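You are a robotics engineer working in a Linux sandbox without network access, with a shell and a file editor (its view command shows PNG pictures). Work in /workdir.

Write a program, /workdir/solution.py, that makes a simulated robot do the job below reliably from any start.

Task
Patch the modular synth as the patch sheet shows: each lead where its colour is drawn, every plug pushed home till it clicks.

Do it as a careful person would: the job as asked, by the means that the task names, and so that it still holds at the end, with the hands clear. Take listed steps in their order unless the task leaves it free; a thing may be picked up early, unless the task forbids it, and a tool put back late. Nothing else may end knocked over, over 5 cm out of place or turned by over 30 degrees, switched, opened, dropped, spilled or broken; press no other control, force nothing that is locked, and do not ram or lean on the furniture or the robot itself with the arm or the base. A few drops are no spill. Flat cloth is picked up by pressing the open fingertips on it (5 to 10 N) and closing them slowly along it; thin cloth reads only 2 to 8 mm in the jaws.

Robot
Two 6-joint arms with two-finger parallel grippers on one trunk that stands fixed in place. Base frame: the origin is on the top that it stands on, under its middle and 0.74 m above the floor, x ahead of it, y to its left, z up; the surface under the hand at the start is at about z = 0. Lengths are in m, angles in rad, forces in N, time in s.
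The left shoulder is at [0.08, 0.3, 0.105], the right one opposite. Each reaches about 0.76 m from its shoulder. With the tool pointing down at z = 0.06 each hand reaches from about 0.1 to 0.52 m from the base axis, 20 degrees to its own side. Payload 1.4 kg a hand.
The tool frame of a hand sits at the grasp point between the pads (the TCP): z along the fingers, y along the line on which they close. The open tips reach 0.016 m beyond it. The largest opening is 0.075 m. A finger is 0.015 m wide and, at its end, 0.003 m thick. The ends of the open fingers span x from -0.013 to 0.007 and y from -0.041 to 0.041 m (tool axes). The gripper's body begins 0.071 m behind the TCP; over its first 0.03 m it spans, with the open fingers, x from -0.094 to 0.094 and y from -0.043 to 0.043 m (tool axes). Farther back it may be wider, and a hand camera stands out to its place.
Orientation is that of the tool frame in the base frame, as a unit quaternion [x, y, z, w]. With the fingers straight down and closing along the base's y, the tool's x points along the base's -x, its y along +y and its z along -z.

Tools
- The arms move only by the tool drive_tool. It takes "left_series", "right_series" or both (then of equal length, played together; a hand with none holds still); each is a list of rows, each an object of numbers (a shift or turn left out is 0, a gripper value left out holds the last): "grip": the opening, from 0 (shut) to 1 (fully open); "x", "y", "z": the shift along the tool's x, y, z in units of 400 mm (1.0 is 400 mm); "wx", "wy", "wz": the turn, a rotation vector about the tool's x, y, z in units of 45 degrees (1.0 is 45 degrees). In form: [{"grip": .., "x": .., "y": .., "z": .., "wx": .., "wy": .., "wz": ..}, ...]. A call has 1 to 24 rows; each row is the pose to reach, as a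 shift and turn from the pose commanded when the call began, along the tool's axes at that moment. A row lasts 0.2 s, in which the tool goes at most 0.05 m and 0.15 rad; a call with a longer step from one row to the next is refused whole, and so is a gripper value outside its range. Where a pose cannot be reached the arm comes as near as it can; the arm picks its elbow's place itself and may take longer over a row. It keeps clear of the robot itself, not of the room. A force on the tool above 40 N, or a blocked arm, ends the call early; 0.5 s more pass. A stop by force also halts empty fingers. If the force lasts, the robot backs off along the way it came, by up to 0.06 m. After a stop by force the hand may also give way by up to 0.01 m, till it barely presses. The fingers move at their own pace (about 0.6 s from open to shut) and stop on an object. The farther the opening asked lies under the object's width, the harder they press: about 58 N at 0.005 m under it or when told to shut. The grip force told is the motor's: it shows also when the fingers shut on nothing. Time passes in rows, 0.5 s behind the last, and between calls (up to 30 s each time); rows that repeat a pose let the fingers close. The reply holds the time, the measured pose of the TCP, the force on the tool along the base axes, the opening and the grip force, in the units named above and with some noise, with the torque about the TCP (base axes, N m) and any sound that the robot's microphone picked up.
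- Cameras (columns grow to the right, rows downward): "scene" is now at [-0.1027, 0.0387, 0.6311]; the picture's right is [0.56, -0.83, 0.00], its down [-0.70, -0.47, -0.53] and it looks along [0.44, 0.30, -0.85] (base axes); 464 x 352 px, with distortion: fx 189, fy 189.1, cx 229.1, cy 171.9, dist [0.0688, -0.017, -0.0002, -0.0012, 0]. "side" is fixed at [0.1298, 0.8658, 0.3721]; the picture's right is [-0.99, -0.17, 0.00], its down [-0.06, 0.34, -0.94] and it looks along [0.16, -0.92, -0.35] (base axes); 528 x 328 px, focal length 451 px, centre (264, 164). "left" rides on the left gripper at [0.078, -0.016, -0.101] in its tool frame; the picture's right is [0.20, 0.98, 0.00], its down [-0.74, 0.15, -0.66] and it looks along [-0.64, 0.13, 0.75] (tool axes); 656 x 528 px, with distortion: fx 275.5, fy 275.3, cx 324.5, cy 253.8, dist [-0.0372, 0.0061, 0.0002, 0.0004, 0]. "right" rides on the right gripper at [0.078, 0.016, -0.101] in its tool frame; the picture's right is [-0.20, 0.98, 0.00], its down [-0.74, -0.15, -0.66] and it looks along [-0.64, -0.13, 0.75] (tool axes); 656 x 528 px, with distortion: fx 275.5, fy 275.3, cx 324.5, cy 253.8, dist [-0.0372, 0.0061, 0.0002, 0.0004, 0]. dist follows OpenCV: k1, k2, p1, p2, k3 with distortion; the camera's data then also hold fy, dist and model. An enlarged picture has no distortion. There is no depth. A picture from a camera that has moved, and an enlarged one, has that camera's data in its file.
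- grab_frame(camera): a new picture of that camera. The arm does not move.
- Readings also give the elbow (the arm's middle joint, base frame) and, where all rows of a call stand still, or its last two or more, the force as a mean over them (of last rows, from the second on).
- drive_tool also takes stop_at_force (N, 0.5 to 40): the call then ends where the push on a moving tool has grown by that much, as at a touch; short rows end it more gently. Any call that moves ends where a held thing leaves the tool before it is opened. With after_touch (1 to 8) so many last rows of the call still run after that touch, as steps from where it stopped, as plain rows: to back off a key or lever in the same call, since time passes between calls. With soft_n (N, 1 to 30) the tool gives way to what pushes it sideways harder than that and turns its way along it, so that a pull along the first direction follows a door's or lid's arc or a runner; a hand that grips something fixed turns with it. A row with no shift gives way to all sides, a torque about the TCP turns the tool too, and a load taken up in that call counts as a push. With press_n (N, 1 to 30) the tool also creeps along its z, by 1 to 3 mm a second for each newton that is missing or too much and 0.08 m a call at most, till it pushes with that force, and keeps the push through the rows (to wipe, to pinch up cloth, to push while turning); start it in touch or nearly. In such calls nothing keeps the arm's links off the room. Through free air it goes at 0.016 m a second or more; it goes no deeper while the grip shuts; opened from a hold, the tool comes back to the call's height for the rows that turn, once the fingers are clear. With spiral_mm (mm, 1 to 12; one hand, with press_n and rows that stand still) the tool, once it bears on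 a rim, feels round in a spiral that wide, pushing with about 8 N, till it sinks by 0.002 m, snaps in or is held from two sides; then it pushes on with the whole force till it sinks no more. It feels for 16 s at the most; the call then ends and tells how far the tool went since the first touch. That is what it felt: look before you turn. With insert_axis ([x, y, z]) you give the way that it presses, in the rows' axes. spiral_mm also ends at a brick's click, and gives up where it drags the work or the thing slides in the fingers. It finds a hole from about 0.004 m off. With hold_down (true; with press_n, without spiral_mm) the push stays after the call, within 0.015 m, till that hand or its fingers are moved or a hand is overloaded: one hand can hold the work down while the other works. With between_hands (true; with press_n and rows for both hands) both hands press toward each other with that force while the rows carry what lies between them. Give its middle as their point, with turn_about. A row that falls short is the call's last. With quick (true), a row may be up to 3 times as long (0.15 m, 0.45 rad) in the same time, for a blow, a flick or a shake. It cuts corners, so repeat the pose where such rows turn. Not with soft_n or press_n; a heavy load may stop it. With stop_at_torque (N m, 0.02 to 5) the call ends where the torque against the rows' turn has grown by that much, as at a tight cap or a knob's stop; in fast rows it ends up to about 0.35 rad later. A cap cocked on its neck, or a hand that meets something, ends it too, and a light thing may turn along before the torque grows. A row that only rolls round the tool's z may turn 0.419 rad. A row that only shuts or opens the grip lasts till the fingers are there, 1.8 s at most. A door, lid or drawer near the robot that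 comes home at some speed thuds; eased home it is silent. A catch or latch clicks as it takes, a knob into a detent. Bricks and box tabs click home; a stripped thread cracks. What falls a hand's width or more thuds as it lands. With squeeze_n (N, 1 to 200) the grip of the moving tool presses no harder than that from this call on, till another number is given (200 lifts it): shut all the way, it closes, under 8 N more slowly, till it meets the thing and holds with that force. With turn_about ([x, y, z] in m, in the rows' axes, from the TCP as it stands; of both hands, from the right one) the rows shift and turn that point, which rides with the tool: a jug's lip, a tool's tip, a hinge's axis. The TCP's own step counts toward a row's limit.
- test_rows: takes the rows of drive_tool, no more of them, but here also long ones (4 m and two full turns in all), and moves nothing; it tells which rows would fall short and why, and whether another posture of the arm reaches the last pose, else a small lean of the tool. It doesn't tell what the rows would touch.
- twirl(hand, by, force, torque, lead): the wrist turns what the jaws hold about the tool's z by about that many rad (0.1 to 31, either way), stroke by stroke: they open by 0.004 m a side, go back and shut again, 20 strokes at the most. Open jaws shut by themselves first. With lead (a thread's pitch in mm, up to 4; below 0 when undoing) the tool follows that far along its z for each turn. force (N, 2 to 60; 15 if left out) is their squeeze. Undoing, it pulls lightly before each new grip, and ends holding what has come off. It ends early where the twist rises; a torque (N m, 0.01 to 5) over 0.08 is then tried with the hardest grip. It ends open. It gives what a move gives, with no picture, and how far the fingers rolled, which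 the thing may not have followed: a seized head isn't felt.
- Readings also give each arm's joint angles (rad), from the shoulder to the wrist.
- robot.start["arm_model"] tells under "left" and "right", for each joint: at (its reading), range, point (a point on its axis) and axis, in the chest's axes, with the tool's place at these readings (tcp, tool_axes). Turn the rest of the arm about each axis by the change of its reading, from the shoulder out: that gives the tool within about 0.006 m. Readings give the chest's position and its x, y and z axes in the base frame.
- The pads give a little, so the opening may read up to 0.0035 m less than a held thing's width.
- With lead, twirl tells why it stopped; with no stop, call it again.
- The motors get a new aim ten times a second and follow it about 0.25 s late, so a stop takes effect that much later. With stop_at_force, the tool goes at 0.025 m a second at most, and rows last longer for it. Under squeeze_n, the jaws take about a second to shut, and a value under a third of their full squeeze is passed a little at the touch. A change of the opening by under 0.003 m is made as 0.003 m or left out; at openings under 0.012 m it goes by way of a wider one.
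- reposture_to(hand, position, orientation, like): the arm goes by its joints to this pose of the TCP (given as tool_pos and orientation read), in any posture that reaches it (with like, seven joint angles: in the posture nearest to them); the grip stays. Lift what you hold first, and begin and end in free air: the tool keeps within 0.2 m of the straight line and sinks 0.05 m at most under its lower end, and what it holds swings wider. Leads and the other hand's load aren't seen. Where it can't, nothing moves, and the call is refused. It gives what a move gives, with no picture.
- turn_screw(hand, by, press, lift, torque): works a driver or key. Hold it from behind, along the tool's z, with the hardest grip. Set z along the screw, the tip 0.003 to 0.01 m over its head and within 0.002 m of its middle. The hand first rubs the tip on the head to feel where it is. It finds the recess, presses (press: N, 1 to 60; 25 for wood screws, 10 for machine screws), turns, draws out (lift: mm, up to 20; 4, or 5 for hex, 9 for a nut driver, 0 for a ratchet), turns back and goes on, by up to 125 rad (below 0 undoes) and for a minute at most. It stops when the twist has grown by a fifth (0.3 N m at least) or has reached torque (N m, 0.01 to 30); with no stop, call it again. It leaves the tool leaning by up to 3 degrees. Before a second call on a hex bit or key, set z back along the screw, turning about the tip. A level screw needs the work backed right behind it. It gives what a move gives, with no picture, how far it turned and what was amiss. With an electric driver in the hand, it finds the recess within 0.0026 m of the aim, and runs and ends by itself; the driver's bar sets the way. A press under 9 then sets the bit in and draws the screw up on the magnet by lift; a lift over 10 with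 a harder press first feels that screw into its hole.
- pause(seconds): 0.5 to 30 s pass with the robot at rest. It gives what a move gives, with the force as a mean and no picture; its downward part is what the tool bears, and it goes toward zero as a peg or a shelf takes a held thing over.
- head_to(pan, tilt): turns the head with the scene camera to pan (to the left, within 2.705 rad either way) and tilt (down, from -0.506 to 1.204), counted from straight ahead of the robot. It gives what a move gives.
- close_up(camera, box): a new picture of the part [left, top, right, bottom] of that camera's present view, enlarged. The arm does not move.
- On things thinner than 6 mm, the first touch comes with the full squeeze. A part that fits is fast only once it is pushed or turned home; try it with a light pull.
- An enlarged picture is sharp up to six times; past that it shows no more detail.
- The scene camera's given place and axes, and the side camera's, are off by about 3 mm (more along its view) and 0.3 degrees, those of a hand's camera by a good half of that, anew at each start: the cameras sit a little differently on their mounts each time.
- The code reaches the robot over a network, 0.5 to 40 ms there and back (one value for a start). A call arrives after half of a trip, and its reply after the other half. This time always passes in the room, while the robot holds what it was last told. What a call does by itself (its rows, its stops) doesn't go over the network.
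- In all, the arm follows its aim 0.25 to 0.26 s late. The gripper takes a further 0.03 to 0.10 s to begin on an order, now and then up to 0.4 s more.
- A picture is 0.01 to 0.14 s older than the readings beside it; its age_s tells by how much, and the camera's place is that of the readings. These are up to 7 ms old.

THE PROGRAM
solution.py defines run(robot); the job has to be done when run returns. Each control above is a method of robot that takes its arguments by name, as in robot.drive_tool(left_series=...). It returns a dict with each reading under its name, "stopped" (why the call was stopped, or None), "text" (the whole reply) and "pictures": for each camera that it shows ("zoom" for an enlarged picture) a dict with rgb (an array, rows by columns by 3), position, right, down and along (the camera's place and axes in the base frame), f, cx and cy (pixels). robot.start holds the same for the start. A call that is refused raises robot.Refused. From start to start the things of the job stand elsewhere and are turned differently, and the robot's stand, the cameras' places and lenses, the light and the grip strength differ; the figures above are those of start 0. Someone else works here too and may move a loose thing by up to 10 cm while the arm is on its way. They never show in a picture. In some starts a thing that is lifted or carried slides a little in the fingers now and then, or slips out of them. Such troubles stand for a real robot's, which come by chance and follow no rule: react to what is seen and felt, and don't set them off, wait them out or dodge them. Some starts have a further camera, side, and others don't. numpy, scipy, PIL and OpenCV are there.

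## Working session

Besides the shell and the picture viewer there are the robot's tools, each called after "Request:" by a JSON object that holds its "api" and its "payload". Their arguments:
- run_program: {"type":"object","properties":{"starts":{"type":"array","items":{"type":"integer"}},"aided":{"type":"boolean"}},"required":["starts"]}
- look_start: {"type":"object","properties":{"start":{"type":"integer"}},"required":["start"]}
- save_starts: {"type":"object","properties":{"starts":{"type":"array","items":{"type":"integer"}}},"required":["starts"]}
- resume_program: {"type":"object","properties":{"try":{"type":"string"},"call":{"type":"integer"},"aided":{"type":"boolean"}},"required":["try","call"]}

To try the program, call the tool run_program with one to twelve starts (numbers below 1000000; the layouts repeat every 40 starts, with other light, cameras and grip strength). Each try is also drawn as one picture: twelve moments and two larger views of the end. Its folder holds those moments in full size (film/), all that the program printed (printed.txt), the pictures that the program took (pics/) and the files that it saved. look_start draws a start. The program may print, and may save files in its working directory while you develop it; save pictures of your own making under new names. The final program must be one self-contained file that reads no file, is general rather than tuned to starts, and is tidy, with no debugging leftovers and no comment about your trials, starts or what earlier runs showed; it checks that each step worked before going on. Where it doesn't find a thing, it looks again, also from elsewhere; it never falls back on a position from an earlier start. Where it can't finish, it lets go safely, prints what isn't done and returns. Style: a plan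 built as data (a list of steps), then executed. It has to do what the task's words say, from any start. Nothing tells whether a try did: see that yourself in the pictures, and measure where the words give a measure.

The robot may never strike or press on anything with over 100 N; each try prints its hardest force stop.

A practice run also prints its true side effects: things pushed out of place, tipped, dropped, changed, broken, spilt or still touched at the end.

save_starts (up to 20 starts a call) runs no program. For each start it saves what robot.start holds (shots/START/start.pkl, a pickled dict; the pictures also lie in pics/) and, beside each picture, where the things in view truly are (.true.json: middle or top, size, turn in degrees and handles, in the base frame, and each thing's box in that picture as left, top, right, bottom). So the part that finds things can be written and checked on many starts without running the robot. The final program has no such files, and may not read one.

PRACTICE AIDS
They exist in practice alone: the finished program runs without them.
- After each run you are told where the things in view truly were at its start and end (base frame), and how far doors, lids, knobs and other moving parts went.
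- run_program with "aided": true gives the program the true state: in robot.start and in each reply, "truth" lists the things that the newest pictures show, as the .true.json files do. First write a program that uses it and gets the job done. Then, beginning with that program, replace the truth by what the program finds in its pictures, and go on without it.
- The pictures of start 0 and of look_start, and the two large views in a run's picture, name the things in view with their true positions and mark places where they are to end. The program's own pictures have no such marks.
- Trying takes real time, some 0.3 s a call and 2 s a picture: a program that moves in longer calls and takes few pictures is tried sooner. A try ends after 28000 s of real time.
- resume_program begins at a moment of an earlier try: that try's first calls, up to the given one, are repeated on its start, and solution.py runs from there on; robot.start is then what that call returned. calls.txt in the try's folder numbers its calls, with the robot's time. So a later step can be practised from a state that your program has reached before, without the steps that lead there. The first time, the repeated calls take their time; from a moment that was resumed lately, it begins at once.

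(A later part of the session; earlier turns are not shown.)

View /workdir/dev/v/a.png

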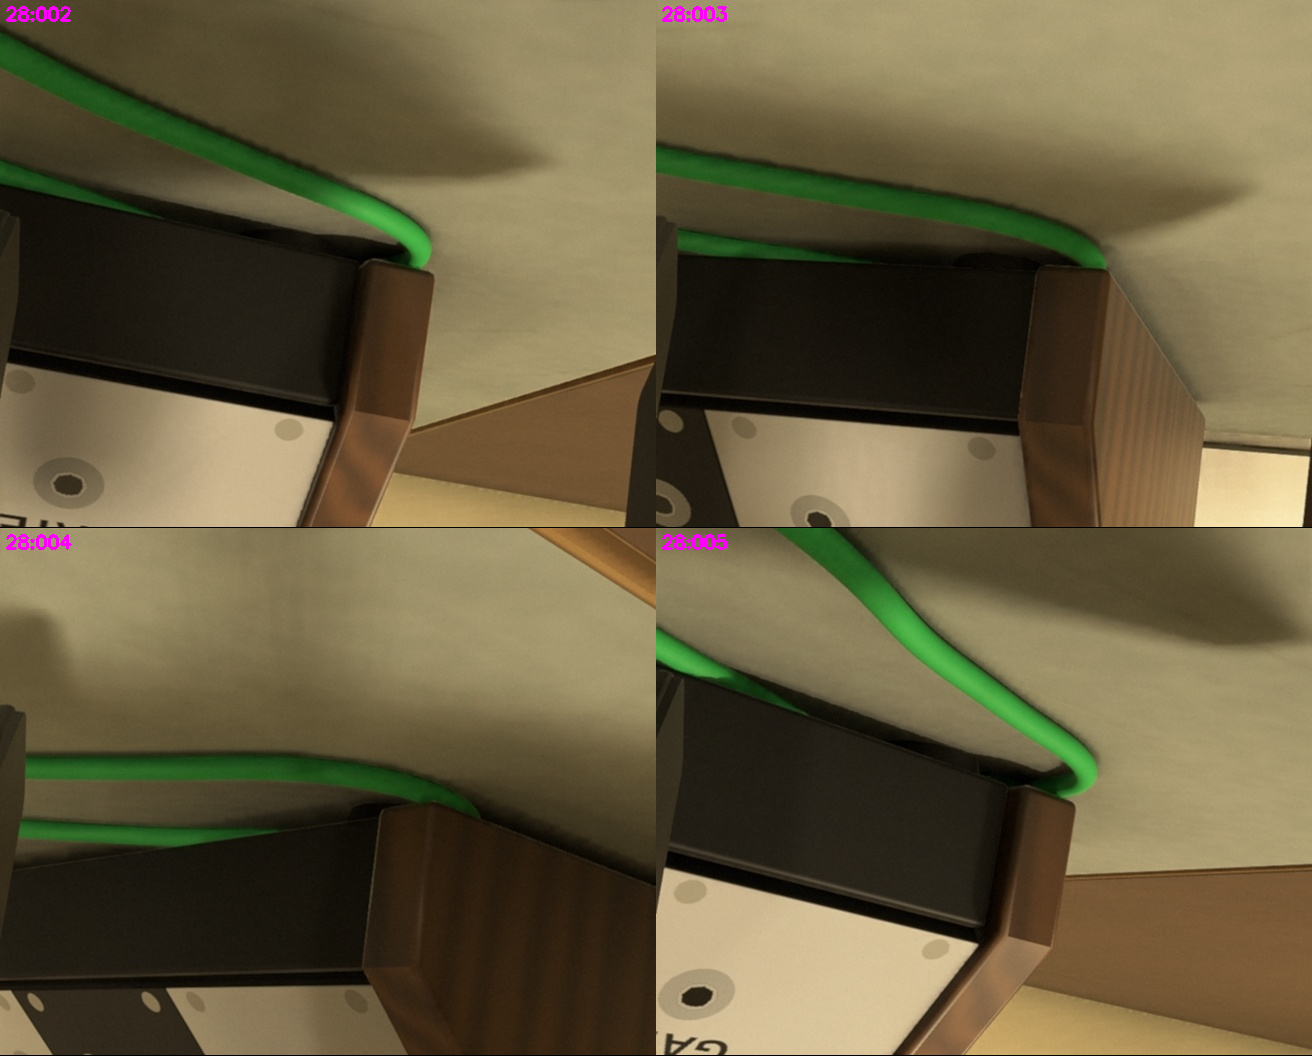

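```bash
cd /workdir/dev; python3 build.py dev; wc -l ../src/*.py ../solution.py; cat ../src/f_job.py
```

```text
   170 ../src/a_base.py
   151 ../src/b_panel.py
   129 ../src/c_plug.py
    90 ../src/d_table.py
   276 ../src/e_arm.py
   679 ../src/f_job.py
    74 ../src/z_debug.py
  1569 ../solution.py
  3138 total
# ---------------------------------------------------------------- the job

CLUTTER = 0.015
PLUG_WIDTH, PIN_WIDTH = (0.008, 0.0118), (0.0008, 0.0045)
PICK_OPENING = 0.022
# The angles between plug and fingers at which a plug may be picked up, each with its cost.
SKEWS = {-55: 0, -60: 0.05, -65: 0.1, -51: 0.15, 80: 0.05, 90: 0.1, 70: 0.1, 100: 0.3, 108: 0.5,
         118: 1.1, 128: 1.1, -85: 1.1, -105: 1.1, -118: 1.1}
# Beyond this skew the right hand can't take the plug, which is then only moved to a freer place.
HANDY_SKEWS = (-70, 110)
LEANS = (0, -12, 12, -24, 24)
PIN_HOLD, BODY_HOLD = UP * (FINGERTIP + 0.003), UP * (FINGERTIP + 0.010)
HANGING_LENGTH = 0.355
RAKE_LENGTH = 0.08
# The plan is gone through once for each of these numbers, with so many attempts at each step that is still open.
ROUNDS = (4, 4, 3)
PATIENCE = 20

# `loops` names the other leads that will hang from the panel by the time this lead's second plug is picked up.
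Step = namedtuple("Step", "colour jack loops")
Way = namedtuple("Way", "cost skew lean offset")


def meetings(anchor):
    """The plug's poses where it changes hands: above the hanging loops and within its lead's reach."""
    aside = 0 if anchor is None else np.clip(anchor[1] - 0.29, 0, 0.045)
    return (plug_at([0.29, 0.07 + aside, 0.19], heading(-118 + 180 * aside)),
            plug_at([0.295, 0.065 + aside, 0.195], heading(-76 + 200 * aside)))


def holding(plug, side, skew):
    """The left tool's pose that holds this plug from `side`, the plug at `skew` degrees to the fingers.

    With a skew below 0 the plug points away from the hand's camera, with one above 0 toward it.
    """
    ahead, a = plug[:3, 2], np.radians(skew)
    side = unit(side - ahead * (side @ ahead)) * np.sign(skew)
    R = axes(ahead * np.cos(a) - side * np.sin(a), ahead * np.sin(a) + side * np.cos(a))
    return pose(R, apply(plug, UP * (-0.018 if skew < 0 else -0.014)), GRASP)


def leaning(plug, degrees):
    """Upward, turned about the plug's axis."""
    return rot(plug[:3, 2] * np.radians(degrees)) @ UP


def on_pin(plug, gap=0.0):
    """The right tool's pose that holds this plug by its pin, or waits `gap` before that."""
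    ahead = plug[:3, 2]
    return pose(axes(-ahead, np.cross(ahead, leaning(plug, 45))), apply(plug, UP * gap), PIN_HOLD)


def from_behind(plug, gap=0.0):
    """The left tool's pose that holds this plug along its fingers, or waits `gap` beside and behind that.

    The camera is rolled out to the right, since below the fingers it would catch in the hanging cable.
    """
    side = leaning(plug, -55)
    return pose(axes(plug[:3, 2], -side), apply(plug, UP * -0.6 * gap) + side * gap, BODY_HOLD)


def resting(arm):
    outward = heading(35 if arm.side > 0 else 15)
    return pose(axes(0.7 * outward - 0.7 * UP, -UP), [0.3, 0.45, 0.2] if arm.side > 0 else [0.3, -0.24, 0.2])


class Job:
    def __init__(self, robot):
        self.robot, self.reply = robot, robot.start
        self.left, self.right = Arm(self, "left"), Arm(self, "right")
        self.scene = Picture(robot.start["pictures"]["scene"])
        self.cast = self.scene.table_colour()
        self.panel = None
        self.table = None
        self.patch = {}
        self.plugged = {}
        self.heard = ""
        self.holder = None
        self.held = None
        self.skew = None
        self.setbacks = 0
        self.tried = []
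        self.misreading = {"left": np.zeros(3), "right": np.zeros(3)}

    def note(self, *args, **more): pass  #D
    def trace(self, *args): pass  #D
    def snap(self, *args): pass  #D
    def call(self, control, **arguments):
        try:
            self.reply = getattr(self.robot, control)(**arguments)
        except self.robot.Refused as refusal:
            raise Setback(f"{control} was refused: {refusal}") from refusal
        return self.reply

    def close_up(self, camera, view, point, radius):
        """An enlarged picture of what lies within `radius` of the point in this view of the camera."""
        half = view.size / 2 * min(1.0, 2 * radius / MM * view.scale(point) / view.size[0])
        centre = np.clip(view.project(point), half, view.size - half)
        box = np.round(np.r_[centre - half, centre + half]).astype(int).tolist()
        return self.robot.close_up(camera=camera, box=box)["pictures"]["zoom"]

    def scene_view(self, point, radius):
        return Picture(self.close_up("scene", self.scene, np.array(point), radius), self.cast)

    # ---- what is where

    def seated(self, jack):
        """The pose of a plug that is home in this jack."""
        return plug_at(apply(self.panel, on_panel(JACKS[jack])), -self.panel[:3, 2])

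    def anchor(self, colour):
        """Where this lead's cable leaves a plug that is already home, if one is."""
        ends = [apply(self.seated(jack), PLUG_TAIL) for jack, c in self.plugged.items() if c == colour]
        return ends[0] if ends else None

    def under_loop(self, colour, places):
        """How likely these places on the table are to lie under this lead once it is patched, from 0 to 1."""
        u, v, h = apply(inv(self.panel), places).T
        left, right = sorted(JACKS[jack][0] * MM for jack in self.patch[colour])
        beside, beyond = np.maximum(left - u, u - right), (h - v) * np.sqrt(0.5) - 0.18
        return np.clip(1 - np.maximum(beside, beyond) / 0.05, 0, 1)

    def off_synth(self, place):
        """The level direction that leads from the synth's foot to this place, and the distance."""
        u, v, h = apply(inv(self.panel), place)
        gap = np.array([u, (v - h) * np.sqrt(0.5)])
        gap -= np.clip(gap, [-0.152, -0.046], [0.152, 0.085]) + [0, 1e-4]
        return unit(self.panel[:3, 0] * gap[0] + np.cross(UP, self.panel[:3, 0]) * gap[1]), norm(gap)

    def raised(self, M, height):
        """The pose M lifted off the table; next to the synth it backs away as it rises."""
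        away, distance = self.off_synth(M[:3, 3])
        return shifted(M, UP * height + away * max(0, height - 0.02) * np.clip((0.11 - distance) / 0.04, 0, 1))

    def clearance(self, arm, M, opening, over_table=True):
        """How far the hand at M keeps from the table, its arm's foot, the synth with knobs and plugs, and the sheet."""
        fingers, body = arm.hull(opening)
        balls = np.vstack([fingers, body])
        points, radii = apply(M, balls[:, :3]), balls[:, 3]
        height = points[:, 2] - radii
        foot = norm(points - np.minimum(points * UP, 0.1) - arm.pivots[0] * [1, 1, 0], axis=1) - radii - 0.05
        room = [height[len(fingers):].min() - CLUTTER, height.min() if over_table else 1, foot.min()]
        if self.panel is not None:
            u, v, h = apply(inv(self.panel), points).T
            back = (v - h) * np.sqrt(0.5)
            outside = np.c_[abs(u) - 0.152, np.max([h - 0.004, -0.046 - back, points[:, 2] - 0.128], 0)]
            synth = norm(np.maximum(outside, 0), axis=1) + np.minimum(outside.max(1), 0)
            sheet = 0.08 + 0.3 * points[:, 2] - back
            posts = [(uv, 0.008, 0.010) for uv in KNOBS]
            posts += [(JACKS[jack], z, 0.007) for jack in self.plugged for z in (0.008, 0.02, 0.032, 0.045)]
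            gaps = [norm(np.c_[u, v, h] - on_panel(uv, z), axis=1) - r for uv, z, r in posts]
            room.append((np.min([synth, sheet] + gaps, 0) - radii).min())
        return min(room)

    def withdraw(self, arm):
        """Take an empty hand to its rest. Where a lead holds it back, turn the camera down and rise out of it."""
        for roll in (0, -60, 60):
            with suppress(Setback):
                if apart(arm.pose(), resting(arm))[0] > 0.04:
                    arm.travel(resting(arm))
                return
            with suppress(Setback):
                now = arm.pose()
                level = axes(now[:3, 2] * [1, 1, 0] + 0.01 * heading(0), -UP) @ rot(UP * np.radians(roll))
                arm.travel(pose(level, np.r_[now[:2, 3], max(now[2, 3], 0.17)]))
                arm.shift(UP * (0.34 - arm.pose()[2, 3]))
        raise Setback(f"the {arm.name} hand doesn't come free")

    def find_synth(self):
        last = [] if self.panel is None else [self.panel[:2, 3]]
        for x, y in last + [(0.45, 0.16), (0.42, -0.05), (0.42, 0.35)]:
            picture = self.scene_view([x + 0.015, y, 0.12], 0.3)
            M, score = search_panel(picture, facing_robot([x, y, PANEL_HEIGHT], PANEL_SLOPE), 170,
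                                    range(-18, 19, 3), (0.93, 1, 1.07))
            self.note("synth", round(score, 2), M[:3, 3])  #D
            if score > 0.37:
                M = fit_panel(picture, M)[0]
                ray = M[:3, 3] - picture.position
                place = picture.position + ray * (PANEL_HEIGHT - picture.position[2]) / ray[2]
                yaw = np.arctan2(M[0, 0], -M[1, 0])
                self.panel = pose(rot(UP * yaw) @ facing_robot(place, PANEL_SLOPE)[:3, :3], place)
                self.note("panel at", place, np.degrees(yaw).round(1), picture=picture)  #D
                return picture
        raise Setback("the synth isn't in sight")

    def survey(self):
        """With both hands out of the way, find the synth, see which plugs are still in it and map the table."""
        self.withdraw(self.right)
        self.withdraw(self.left)
        picture = self.find_synth()
        for jack in list(self.plugged):
            body = picture.project(apply(self.seated(jack), BODY[None] * [0.6, 0.6, 1]))
            if sum(sample(picture.tint(colour), body).mean() for colour in COLOURS) < 0.26:
                self.note("UNSEATED", jack)  #D
                del self.plugged[jack]
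        self.map_table([self.scene_view([x, y, 0], 0.23) for x, y in ((0.3, 0), (0.3, 0.33), (0.16, 0.13))])

    def map_table(self, pictures):
        self.table = TableMap(pictures, self.panel, [self.seated(jack) for jack in self.plugged])

    def begin(self):
        self.left.shift([-0.04, 0, 0.03])
        for arm in (self.right, self.left):
            arm.travel(resting(arm), span=1)
        for pan, tilt in ((0.12, 0.9), (0.3, 0.75), (-0.05, 0.8)):
            self.call("head_to", pan=pan, tilt=tilt)
            self.scene = Picture(self.robot.grab_frame(camera="scene")["pictures"]["scene"])
            with suppress(Setback):
                self.survey()
                for radius in (0.3, 0.38):
                    self.patch = read_sheet(self.scene_view(self.panel[:3, 3] + [0.1, 0, 0.13], radius), self.panel)
                    if self.patch:
                        return
        raise Setback("the synth or its patch sheet can't be made out")

    def watch(self, arm, colour, guess, reach):
        """The pose of the plug that should be near `guess`, as this arm's camera and readings have it."""
        sights = []
        for radius in (0.03 + 0.7 * reach, 0.04 + 1.6 * reach):
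            picture = arm.close_view(apply(guess, PLUG_MIDDLE), radius)
            depth = 0.004 + 0.3 * reach
            if self.holder is None:
                plug, match, share = fit_lying(picture, colour, guess, reach, depth)
            elif arm is self.left:
                spotted, match = spot_plug(picture, colour, guess, reach)
                plug, share = fit_plug(picture, colour, spotted, 0.12, depth)
            else:
                spotted, match = spot_plug(picture, colour, guess, reach, 0.007)
                pivots = range(-42, 43, 7) if reach > 0.02 else (-5, 0, 5)
                plug, share = fit_front(picture, colour, spotted, self.left.pose()[:3, 1], pivots, depth)
            self.note("watch", arm.name, round(match, 2), round(share, 2), (plug[:3, 3] - guess[:3, 3]) * 1000, np.degrees(np.cross(guess[:3, 2], plug[:3, 2])).round(), "in tool", (inv(arm.pose()) @ plug)[:3, 3] * 1000, picture=picture, plug=plug)  #D
            if match > 0.22 and share > 0.28:
                sights.append((share, plug))
                if share > 0.5 or reach < 0.03:
                    break
            reach *= 1.5
        if not sights:
            raise Setback(f"the {arm.name} hand's camera doesn't show the {colour} plug where it should be")
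        return max(sights, key=lambda sight: sight[0])[1]

    def holds(self, arm, widths):
        if not widths[0] < arm.opening() < widths[1]:
            raise Setback(f"the {arm.name} hand's opening reads {arm.opening() / MM:.1f} mm: it has no proper hold")

    # ---- picking a plug up

    def tried_at(self, plug):
        """The ways in which a plug was tried for at this place before; None stands for raking."""
        return [way for place, way in self.tried if norm(place - apply(plug, PLUG_MIDDLE)) < 0.012]

    def way_to(self, plug):
        """The cheapest way to pick this plug up, if there is one. A way that was tried here in vain costs more."""
        others = sum(self.table.layers.values())
        others *= 1 - filled(others.shape, self.table.shadow(apply(plug, np.vstack([BODY, TAPER]) * [1.15, 1.15, 1])))
        others += 2 * cv2.erode(others, np.ones((6, 6)))
        across = np.cross(UP, plug[:3, 2])
        crowding = {}
        for offset in (0, -0.003, 0.003):
            spots = [apply(plug, UP * z) + across * (offset + side * (PICK_OPENING / 2 + d))
                     for side in (-1, 1) for d in (-0.001, 0.002, 0.005) for z in np.arange(-26, -5, 2) * MM]
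            crowding[offset] = 2 * sample(others, self.table.shadow(np.array([spots]))).mean() + 30 * abs(offset)
        offset = min(crowding, key=crowding.get)
        ways, tried = [], [way for way in self.tried_at(plug) if way]
        for skew, lean in product(SKEWS, LEANS):
            M = holding(plug, leaning(plug, lean), skew)
            room = min(self.clearance(self.left, self.raised(M, z), PICK_OPENING, False) for z in (0, 0.02, 0.06))
            if room > 0.005:
                q, margin = self.left.reach(self.raised(M, -0.005))
                margin = min(margin, self.left.solve(self.raised(M, 0.06), q)[1])
                cost = (crowding[offset] + SKEWS[skew] + (lean / 35) ** 2
                        + 60 * max(0, 0.02 - room) + 4 * max(0, 0.25 - margin)
                        + sum(0.3 + 0.5 * (abs(way.skew - skew) + abs(way.lean - lean) < 20) for way in tried))
                if margin > 0.08 and cost < 2.3:
                    ways.append((Way(cost, skew, lean, offset), q))
        return next((way for way, q in sorted(ways, key=lambda way: way[0]) if self.left.may_take(q)), None)

    def find_plugs(self, colour):
        """The loose plugs of this colour with their ways; if the head sees none, as the left hand sees them."""
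        loose = 2 - list(self.plugged.values()).count(colour)
        self.survey()
        for lookout in (None, [0.28, 0.33, 0.15], [0.28, 0.1, 0.13], [0.2, 0.12, 0.15]):
< truncated lines 292-398 >
... hand reaches, and this lead from the anchor."""
        cells = np.moveaxis(np.mgrid[140:220:5, 275:560:5], 0, -1).reshape(-1, 2)
        places = self.table.place(cells)
        merit = np.minimum(self.table.room(step.colour)[tuple(cells.T)], 0.05) - 0.1 * abs(places[:, 1] - anchor[1])
        merit -= 0.05 * sum(self.under_loop(colour, places) for colour in step.loops)
        merit -= np.maximum(0, norm(places - anchor, axis=1) + 0.06 - LEAD_REACH)
        merit -= np.maximum(0, norm(places - meetings(None)[1][:3, 3], axis=1) - LEAD_REACH)
        merit -= 0.7 * np.maximum(0, places[:, 0] - (self.panel[0, 3] - 0.19))
        merit -= np.maximum(0, 0.2 - norm((places - self.left.pivots[0])[:, :2], axis=1))
        return places[merit.argmax()]

    def draw_out(self, step):
        """Lift the whole lead by the held plug, so that its other plug comes down on a free spot."""
        spot = self.free_spot(step, apply(self.seated(step.jack), PLUG_TAIL))
        plugs = [plug_at(spot + heading(turn) * 0.08 + UP * HANGING_LENGTH, heading(turn)) for turn in range(0, 360, 20)]
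        now = self.left.joints()

        def merit(M):
            q, margin = self.left.reach(M)
            return 20 * min(margin, 0.2) - norm(q - now)

        self.note("draw out", spot)  #D
        self.left.travel(max((holding(plug, leaning(plug, lean), self.skew)
                              for plug in plugs for lean in (-80, -50, 50, 80)), key=merit))
        self.snap()  #D

    # ---- changing hands

    def take(self, arm, colour, plug, aim, gap, widths):
        """Steer the open hand by its camera to aim(plug), by way of aim(plug, gap), and shut it on the plug."""
        expected, opening, deeper = plug[:3, 3], arm.opening(), np.eye(4)
        plug = self.watch(arm, colour, shifted(plug, self.misreading[arm.name]), 0.035)
        for _ in range(3):
            for away in (gap, 0, 0, 0):
                arm.move(aim(plug, away) @ deeper, step=0.01)
                plug = self.watch(arm, colour, plug, 0.008)
                if (abs((inv(arm.pose()) @ aim(plug) @ deeper)[:3, 3]) < [0.0025, 0.0035, 0.0025]).all():
                    break
            self.misreading[arm.name] = plug[:3, 3] - expected
            held = inv(arm.pose()) @ plug
            if widths[0] < arm.grip(0) < widths[1]:
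                self.holder, self.held = arm, held
                return
            deeper[2, 3] += 0.002 if arm.opening() < widths[0] else -0.002
            arm.grip(opening)
        raise Setback(f"the {arm.name} hand gets no proper hold of the plug")

    def hand_over(self, step):
        left, right, anchor = self.left, self.right, self.anchor(step.colour)
        meeting = meetings(anchor)[0]
        left.travel(holding(meeting, leaning(meeting, 45), min(self.skew, 92)), anchor)
        self.holds(left, PLUG_WIDTH)
        plug = left.pose() @ plug_at(self.held[:3, 3], rot([0, np.radians(self.skew), 0]) @ UP)
        right.grip(0.018)
        right.travel(on_pin(shifted(plug, self.misreading["right"]), 0.05), span=1)
        self.take(right, step.colour, plug, on_pin, 0.02, PIN_WIDTH)
        left.grip(0.03)
        left.shift(left.pose()[:3, 2] * -0.05 + UP * 0.015)

    def take_back(self, step):
        left, right, meeting = self.left, self.right, meetings(self.anchor(step.colour))[1]
        right.move(shifted(on_pin(meeting), self.misreading["right"]), step=0.02)
        self.holds(right, PIN_WIDTH)
        plug = shifted(right.pose() @ self.held, -self.misreading["right"])
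        left.travel(from_behind(shifted(meeting, self.misreading["left"]), 0.045), span=0.1)
        self.take(left, step.colour, plug, from_behind, 0.015, PLUG_WIDTH)
        self.held = plug_at(self.held[:3, 3] * [1, 0, 1], self.held[:3, 2] * [1, 0, 1])
        self.snap()  #D
        right.grip(0.018)
        right.shift(plug[:3, 2] * 0.03)
        right.travel(resting(right), span=0.1)
        self.holds(left, PLUG_WIDTH)

    # ---- pushing a plug home

    def sight_jack(self, step, panel, reach=20):
        """From the left camera: the panel's pose, and the pin's tip in its frame, counted from the jack."""
        picture = self.left.view()
        panel, score = search_panel(picture, panel, reach, (-6, -3, 0, 3, 6), (0.92, 1, 1.08))
        panel, share = fit_panel(picture, panel)
        self.note("panel", round(score, 2), round(share, 2), panel[:3, 3], panel[:3, 2])  #D
        if score < 0.31 or share < 0.07:
            self.note("lost", picture=picture, panel=panel)  #D
            raise Setback("the left hand's camera doesn't make out the panel")
        tool = self.left.pose()
        guesses = tool @ self.held, spot_plug(picture, step.colour, tool @ self.held, 0.006)[0]
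        plug, share = max((fit_plug(picture, step.colour, guess, 0.004, 0.0002, 0.005) for guess in guesses),
                          key=lambda fit: fit[1])
        if share > 0.72 and abs((inv(tool) @ plug)[1, 3]) < 0.003:
            self.held = inv(tool) @ plug
        tip = apply(inv(panel) @ tool @ self.held, PLUG_TIP) - on_panel(JACKS[step.jack])
        self.note("in hand", round(share, 2), self.held[:3, 3] * 1000, self.held[:3, 2], "tip", tip * 1000, picture=picture, plug=tool @ self.held, panel=panel)  #D
        return panel, tip

    def facing_jack(self, jack, panel, roll, tip):
        """The left tool's pose that has the held plug square to the panel, its tip at `tip` from the jack."""
        square = axes(-panel[:3, 2], -panel[:3, 1]) @ rot(UP * np.radians(roll))
        return pose(square @ axes(self.held[:3, 2], heading(0)).T, apply(panel, on_panel(JACKS[jack]) + tip),
                    apply(self.held, PLUG_TIP))

    def best_roll(self, jack):
        """The camera as far out to the right as the wrist and the plugs next to this jack allow."""
        def merit(roll):
            far, home = [self.facing_jack(jack, self.panel, roll, UP * height) for height in (0.055, -0.014)]
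            return (-roll / 45 + 300 * min(self.clearance(self.left, home, 0.012), 0.003)
                    + 10 * min(self.left.reach(far)[1], self.left.reach(home)[1], 0.2))
        return max((-50, -40, -30, -20), key=merit)

    def probe(self, step, panel, target):
        """Touch the jack with the pin and feel on by steps. Tells where the tip is, and whether it has entered."""
        left = self.left
        left.touch(target, 0.004)
        panel, tip = self.sight_jack(step, panel)
        enough = np.clip(tip[2] - 0.0015, -0.0055, -0.003)
        for depth in (0.009, 0.016):
            if norm(tip[:2]) > 0.0025 or (tip[2] > -0.002 and left.load() > 11):
                break
            left.touch(shifted(left.pose(), panel[:3, 2] * -depth), 0.004)
            panel, tip = self.sight_jack(step, panel)
            if norm(tip[:2]) < 0.0027 and tip[2] < enough:
                return tip, True
        return tip, False

    def regrip(self):
        """Let go of a plug that sticks in its jack, so that it settles straight, and take it anew."""
        self.left.grip(0.016)
        self.left.grip(0)
        self.holds(self.left, PLUG_WIDTH)

    def press(self, step, panel):
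        """Push the entered plug harder and harder till it clicks. Tells where its tip is then."""
        left = self.left
        for force in (22, 26, 32, 38):
            left.push(self.held[:3, 2] * 0.144, force)
            self.note("push", force, self.reply["stopped"] and self.reply["stopped"][:17], self.reply["left_ft_force"], self.heard)  #D
            panel, tip = self.sight_jack(step, panel, 30)
            if "snap" in self.heard or norm(tip[:2]) > 0.004 or not -0.02 < tip[2] < -0.003:
                break
            if tip[2] < -0.008:
                self.regrip()
        return tip

    def back_off(self, step, panel, tip):
        """Take the pin off the panel or, with a pull too light to drag the synth, out of the jack."""
        left = self.left
        for _ in range(5):
            if tip[2] > -0.006 or not left.push(self.held[:3, 2] * -0.024, 8):
                left.touch(shifted(left.pose(), panel[:3, 2] * (0.012 - 3 * np.clip(tip[2], -0.003, 0))), 0.01)
                return
            tip = self.sight_jack(step, panel, 30)[1]
            if tip[2] < -0.008:
                self.regrip()
        raise Setback("the plug sticks in the jack without having clicked")

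    def push_home(self, step):
        left, roll, drift = self.left, self.best_roll(step.jack), np.zeros(3)
        self.note("roll", roll)  #D
        left.travel(self.facing_jack(step.jack, self.panel, roll, UP * 0.055), self.anchor(step.colour))
        self.holds(left, PLUG_WIDTH)
        panel, tip = self.sight_jack(step, self.panel, 44)
        for _ in range(12):
            for _ in range(4):
                left.move(self.facing_jack(step.jack, panel, roll, UP * (0.022 if tip[2] > 0.035 else 0.008)), 0.01)
                panel, tip = self.sight_jack(step, panel)
                if 0.004 < tip[2] < 0.012 and norm(tip[:2]) < 0.003:
                    break
            self.holds(left, PLUG_WIDTH)
            self.heard = ""
            tip, entered = self.probe(step, panel, self.facing_jack(step.jack, panel, roll, UP * -0.007 - drift))
            if entered and "snap" not in self.heard:
                tip = self.press(step, panel)
            if "snap" in self.heard and tip[2] < -0.006:
                self.plugged[step.jack], self.holder = step.colour, None
                left.grip(0.017)
                left.shift(panel[:3, 2] * 0.05 + UP * 0.01)
                left.shift(UP * 0.04)
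                return
            self.back_off(step, panel, tip)
            if abs(tip[2]) < 0.003:
                # The tip stood on the panel, which tells how far from the camera it really is.
                ray = unit(apply(self.held, PLUG_TIP) - left.mount)
                self.held = shifted(self.held, ray * 0.7 * tip[2] / ray[2])
                drift = np.clip(drift + 0.45 * tip * [1, 1, 0], -0.005, 0.005)
            if tip[2] < -0.018:
                raise Setback("the plug has slid in the fingers")
            tip = UP * 0.012
        raise Setback("the plug didn't click")

    # ---- when a step doesn't work

    def lay_down(self, arm, step):
        """Set the held plug down on a free spot, level, side-on to the robot and with its tail toward its lead."""
        anchor = self.anchor(step.colour)
        origin = self.table.middle(step.colour) if anchor is None else anchor
        spot = self.free_spot(step, origin)

        def merit(M):
            ahead = M[:3, :3] @ self.held[:3, 2]
            margin = min(arm.reach(shifted(M, UP * z))[1] for z in (0, 0.06))
            return (5 * min(margin, 0.2) + 40 * min(self.clearance(arm, M, 0.03, False), 0.025)
                    - abs(ahead[2]) - 0.4 * ahead[0] ** 2 + 0.3 * ahead @ unit(spot - origin))

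        M = max((pose(axes(heading(turn) * slant - UP, -heading(turn)), spot + UP * 0.008, apply(self.held, PLUG_MIDDLE))
                 for turn in range(0, 360, 20) for slant in (-0.6, 0, 0.7)), key=merit)
        lowest = apply(M @ self.held, [PLUG_TIP, PLUG_TAIL])[:, 2].min()
        M = shifted(M, UP * max(0, 0.008 - lowest))
        self.note("lay down", spot, M[:3, 2], M[:3, :3] @ self.held[:3, 2])  #D
        arm.come_down(shifted(M, UP * 0.06), anchor)
        arm.touch(M, 0.015)

    def let_go(self, step):
        """Take the free hand away, then lay down what the other one holds."""
        holder, self.holder = self.holder, None
        for arm in sorted((self.right, self.left), key=lambda arm: arm is holder):
            if apart(arm.pose(), resting(arm))[0] < 0.04:
                continue
            with suppress(Setback):
                if arm is holder and arm.opening() > PIN_WIDTH[0]:
                    arm.shift(arm.pose()[:3, 2] * -0.03)
                    self.lay_down(arm, step)
            with suppress(Setback):
                arm.grip(0.026)
                arm.shift(arm.pose()[:3, 2] * -0.045 + UP * 0.02)
                arm.go_up()
            with suppress(Setback):
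                self.withdraw(arm)

    def plug_in(self, step):
        self.note("STEP", step)  #D
        try:
            self.pick_up(step)
            self.hand_over(step)
            self.take_back(step)
            self.push_home(step)
            self.setbacks, self.tried = 0, []
        except Setback as setback:
            print(f"{step.colour} into {step.jack}: {setback}")
            self.note("SETBACK", step.colour, step.jack, setback)  #D
            self.snap()  #D
            self.let_go(step)
            self.setbacks += 1
        if self.setbacks >= PATIENCE:
            raise Setback(f"{PATIENCE} attempts in a row brought no plug home")


def make_plan(job):
    """The steps, lead by lead and the left jack first, in the order that buries the fewest plugs under loops.

    A jack right below another one is served before that one, whose cable would hang in its way.
    """
    colours = list(job.patch)
    places = {c: np.array([apply(M, PLUG_MIDDLE) for M in job.table.plugs(c)[:2]] or [job.table.middle(c)])
              for c in colours}
    covers = {(a, b): a != b and job.table.covers(a, b) for a in colours for b in colours}

    def steps(order):
        ends = [(colour, jack) for colour in order for jack in sorted(job.patch[colour], key=JACKS.get)]
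        ranked = []
        for _, jack in ends:
            column = [end for end in ends if abs(JACKS[end[1]][0] - JACKS[jack][0]) < 20]
            ranked += [end for end in sorted(column, key=lambda end: JACKS[end[1]][1])
                       if JACKS[end[1]][1] <= JACKS[jack][1] and end not in ranked]
        return [Step(colour, jack, order[:order.index(colour)]) for colour, jack in ranked]

    def cost(order):
        sequence = [step.colour for step in steps(order)]
        total = 0.4 * sum(i - sequence.index(colour) for i, colour in enumerate(sequence))
        for a, b in permutations(colours, 2):
            begun = sequence[:sequence.index(b)].count(a)
            total += (begun == 2) * 2 * job.under_loop(a, places[b]).mean()
            total += (begun > 0) * (0.5 * covers[b, a] + 3 * places[b][:, 0].mean())
        return total

    return steps(min(permutations(colours), key=cost))


def run(robot):
    job, plan = Job(robot), []
    try:
        job.begin()
        plan = make_plan(job)
        job.note("plan", [step.jack for step in plan])  #D
        for attempts in ROUNDS:
            for step in plan:
                for _ in range(attempts):
                    if step.jack not in job.plugged:
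                        job.plug_in(step)
            job.survey()
    except Setback as setback:
        print(f"Stopped: {setback}")
    missing = [f"{step.colour} into {step.jack}" for step in plan if step.jack not in job.plugged]
    print("All leads are patched." if plan and not missing else f"Not done: {', '.join(missing) or 'all leads'}")
```

```bash
cd /workdir/dev; sed -n 286,402p ../src/f_job.py
```

```text
            self.note("plugs", colour, self.table.scores[0], [(p[:2, 3], np.degrees(np.arctan2(p[1, 2], p[0, 2])).round(), w and np.round(w, 3)) for p, w in plugs], table=[p for p, _ in plugs])  #D
            if plugs:
                return plugs
        raise Setback(f"no loose {colour} plug is in sight")

    def rake(self, step, plug):
        """Drag a plug that can't be gripped toward open table with the shut fingertips.

        Where they have tried that or can't get behind the plug, they catch its cable instead.
        """
        left, place = self.left, apply(plug, PLUG_MIDDLE)
        tries = len(self.tried_at(plug)) + (self.off_synth(place)[1] < 0.012)
        self.tried.append((place, None))
        if tries % 3:
            cable = self.table.place(np.argwhere(self.table.layers[step.colour] > 0.5))
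            behind_tail = apply(plug, PLUG_TAIL - UP * 0.025 * (tries % 3))
            place = min(cable, key=lambda p: norm(p - behind_tail) + 5 * max(0, 0.024 - self.off_synth(p)[1]))
        away, distance = self.off_synth(place)
        if distance > 0.09:
            away = unit(self.free_spot(step, place) - place + 1e-4 * heading(0))
        elif abs(away @ self.panel[:3, 0]) > 0.7:
            away = unit(away - 0.7 * heading(0))
        beyond = place - apply(plug, PLUG_MIDDLE) - away * np.clip(distance - 0.004, 0.003, 0.022) - UP * PLUG_RADIUS

        def behind(R, height):
            return self.raised(pose(R, apply(plug, PLUG_MIDDLE) + beyond, UP * FINGERTIP), height)

        def merit(R):
            poses = [behind(R, 0.06), behind(R, 0), shifted(behind(R, 0), away * RAKE_LENGTH)]
            room = min(self.clearance(left, M, 0, False) for M in poses[:2])
            return (5 * min(0.2, *(left.reach(M)[1] for M in poses)) + 60 * min(room, 0.01)
                    - 0.3 * abs(R[:, 0] @ away) + 0.3 * R[:, 2] @ (away - UP))

        R = max((axes(heading(toward) * slant - UP, rot(UP * np.radians(turn)) @ away)
                 for toward in range(-120, 121, 40) for slant in (0.4, 0.8) for turn in (-120, -90, -60, 60, 90, 120)),
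                key=merit)
        self.note("rake", tries, place, away, distance, R[:, 2], R[:, 0], merit(R))  #D
        left.grip(0)
        left.come_down(behind(R, 0.06), span=1)
        with suppress(Setback):
            plug = self.watch(left, step.colour, plug, 0.025)
            left.move(behind(R, 0.025))
            plug = self.watch(left, step.colour, plug, 0.008)
        left.touch(behind(R, -0.004), 0.007)
        self.snap()  #D
        with suppress(Setback):
            left.move(shifted(behind(R, -0.006), away * RAKE_LENGTH), 0.01)
        self.snap()  #D
        left.touch(shifted(left.pose(), UP * 0.06), 0.015)

    def grab(self, colour, plug, way):
        """Steer the left hand down onto this plug by its camera, shut it and lift the plug."""
        left = self.left

        def above(height):
            M = holding(plug, leaning(plug, way.lean), way.skew)
            return self.raised(shifted(M, unit(np.cross(UP, plug[:3, 2])) * way.offset), height)

        left.grip(PICK_OPENING)
        left.come_down(above(0.06), span=1)
        mapped, plug = plug, self.watch(left, colour, plug, 0.025)
        if plug[:3, 2] @ mapped[:3, 2] < 0.85:
            way = self.way_to(pose(plug[:3, :3], apply(mapped, PLUG_MIDDLE), PLUG_MIDDLE)) or way
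            self.note("other way", way)  #D
            left.go_up()
            left.come_down(above(0.06))
            plug = self.watch(left, colour, plug, 0.015)
        for _ in range(3):
            left.move(above(0.018))
            plug = self.watch(left, colour, plug, 0.008)
            if norm((apply(left.pose(), GRASP) - apply(above(0), GRASP))[:2]) < 0.006:
                break
        left.touch(above(-0.002), 0.007)
        short = (apply(left.pose(), GRASP) - apply(above(0), GRASP))[2]
        if short > 0.003 and left.force()[2] < 5:
            left.touch(above(-0.002 - short), 0.004)
        left.grip(0)
        self.held, self.skew = inv(left.pose()) @ plug, way.skew
        self.held[1, 3] = 0
        self.holds(left, PLUG_WIDTH)
        self.holder = left
        left.move(self.raised(left.pose(), 0.06))
        left.go_up()
        self.holds(left, PLUG_WIDTH)

    def pick_up(self, step):
        plugs = self.find_plugs(step.colour)
        plugs.sort(key=lambda found: found[1].cost - 4 * found[0][0, 3] if found[1] else np.inf)
        (plug, way), *others = plugs
        if not way:
            self.rake(step, plug)
            raise Setback("the plug lay where it can't be gripped and has been raked out first")
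        self.tried.append((apply(plug, PLUG_MIDDLE), way))
        self.grab(step.colour, plug, way)
        if not HANDY_SKEWS[0] < self.skew < HANDY_SKEWS[1]:
            raise Setback("the plug lay awkwardly and goes to a freer place first")
        stays_handy = any(way and way.cost + sum(self.under_loop(c, other[:3, 3]) for c in step.loops) < 0.8
                          for other, way in others)
        if self.anchor(step.colour) is None and not stays_handy:
            self.draw_out(step)

    def free_spot(self, step, anchor):
        """The clearest place on the table that the left hand reaches, and this lead from the anchor."""
        cells = np.moveaxis(np.mgrid[140:220:5, 275:560:5], 0, -1).reshape(-1, 2)
        places = self.table.place(cells)
        merit = np.minimum(self.table.room(step.colour)[tuple(cells.T)], 0.05) - 0.1 * abs(places[:, 1] - anchor[1])
        merit -= 0.05 * sum(self.under_loop(colour, places) for colour in step.loops)
        merit -= np.maximum(0, norm(places - anchor, axis=1) + 0.06 - LEAD_REACH)
        merit -= np.maximum(0, norm(places - meetings(None)[1][:3, 3], axis=1) - LEAD_REACH)
        merit -= 0.7 * np.maximum(0, places[:, 0] - (self.panel[0, 3] - 0.19))
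        merit -= np.maximum(0, 0.2 - norm((places - self.left.pivots[0])[:, :2], axis=1))
        return places[merit.argmax()]

    def draw_out(self, step):
        """Lift the whole lead by the held plug, so that its other plug comes down on a free spot."""
        spot = self.free_spot(step, apply(self.seated(step.jack), PLUG_TAIL))
        plugs = [plug_at(spot + heading(turn) * 0.08 + UP * HANGING_LENGTH, heading(turn)) for turn in range(0, 360, 20)]
```

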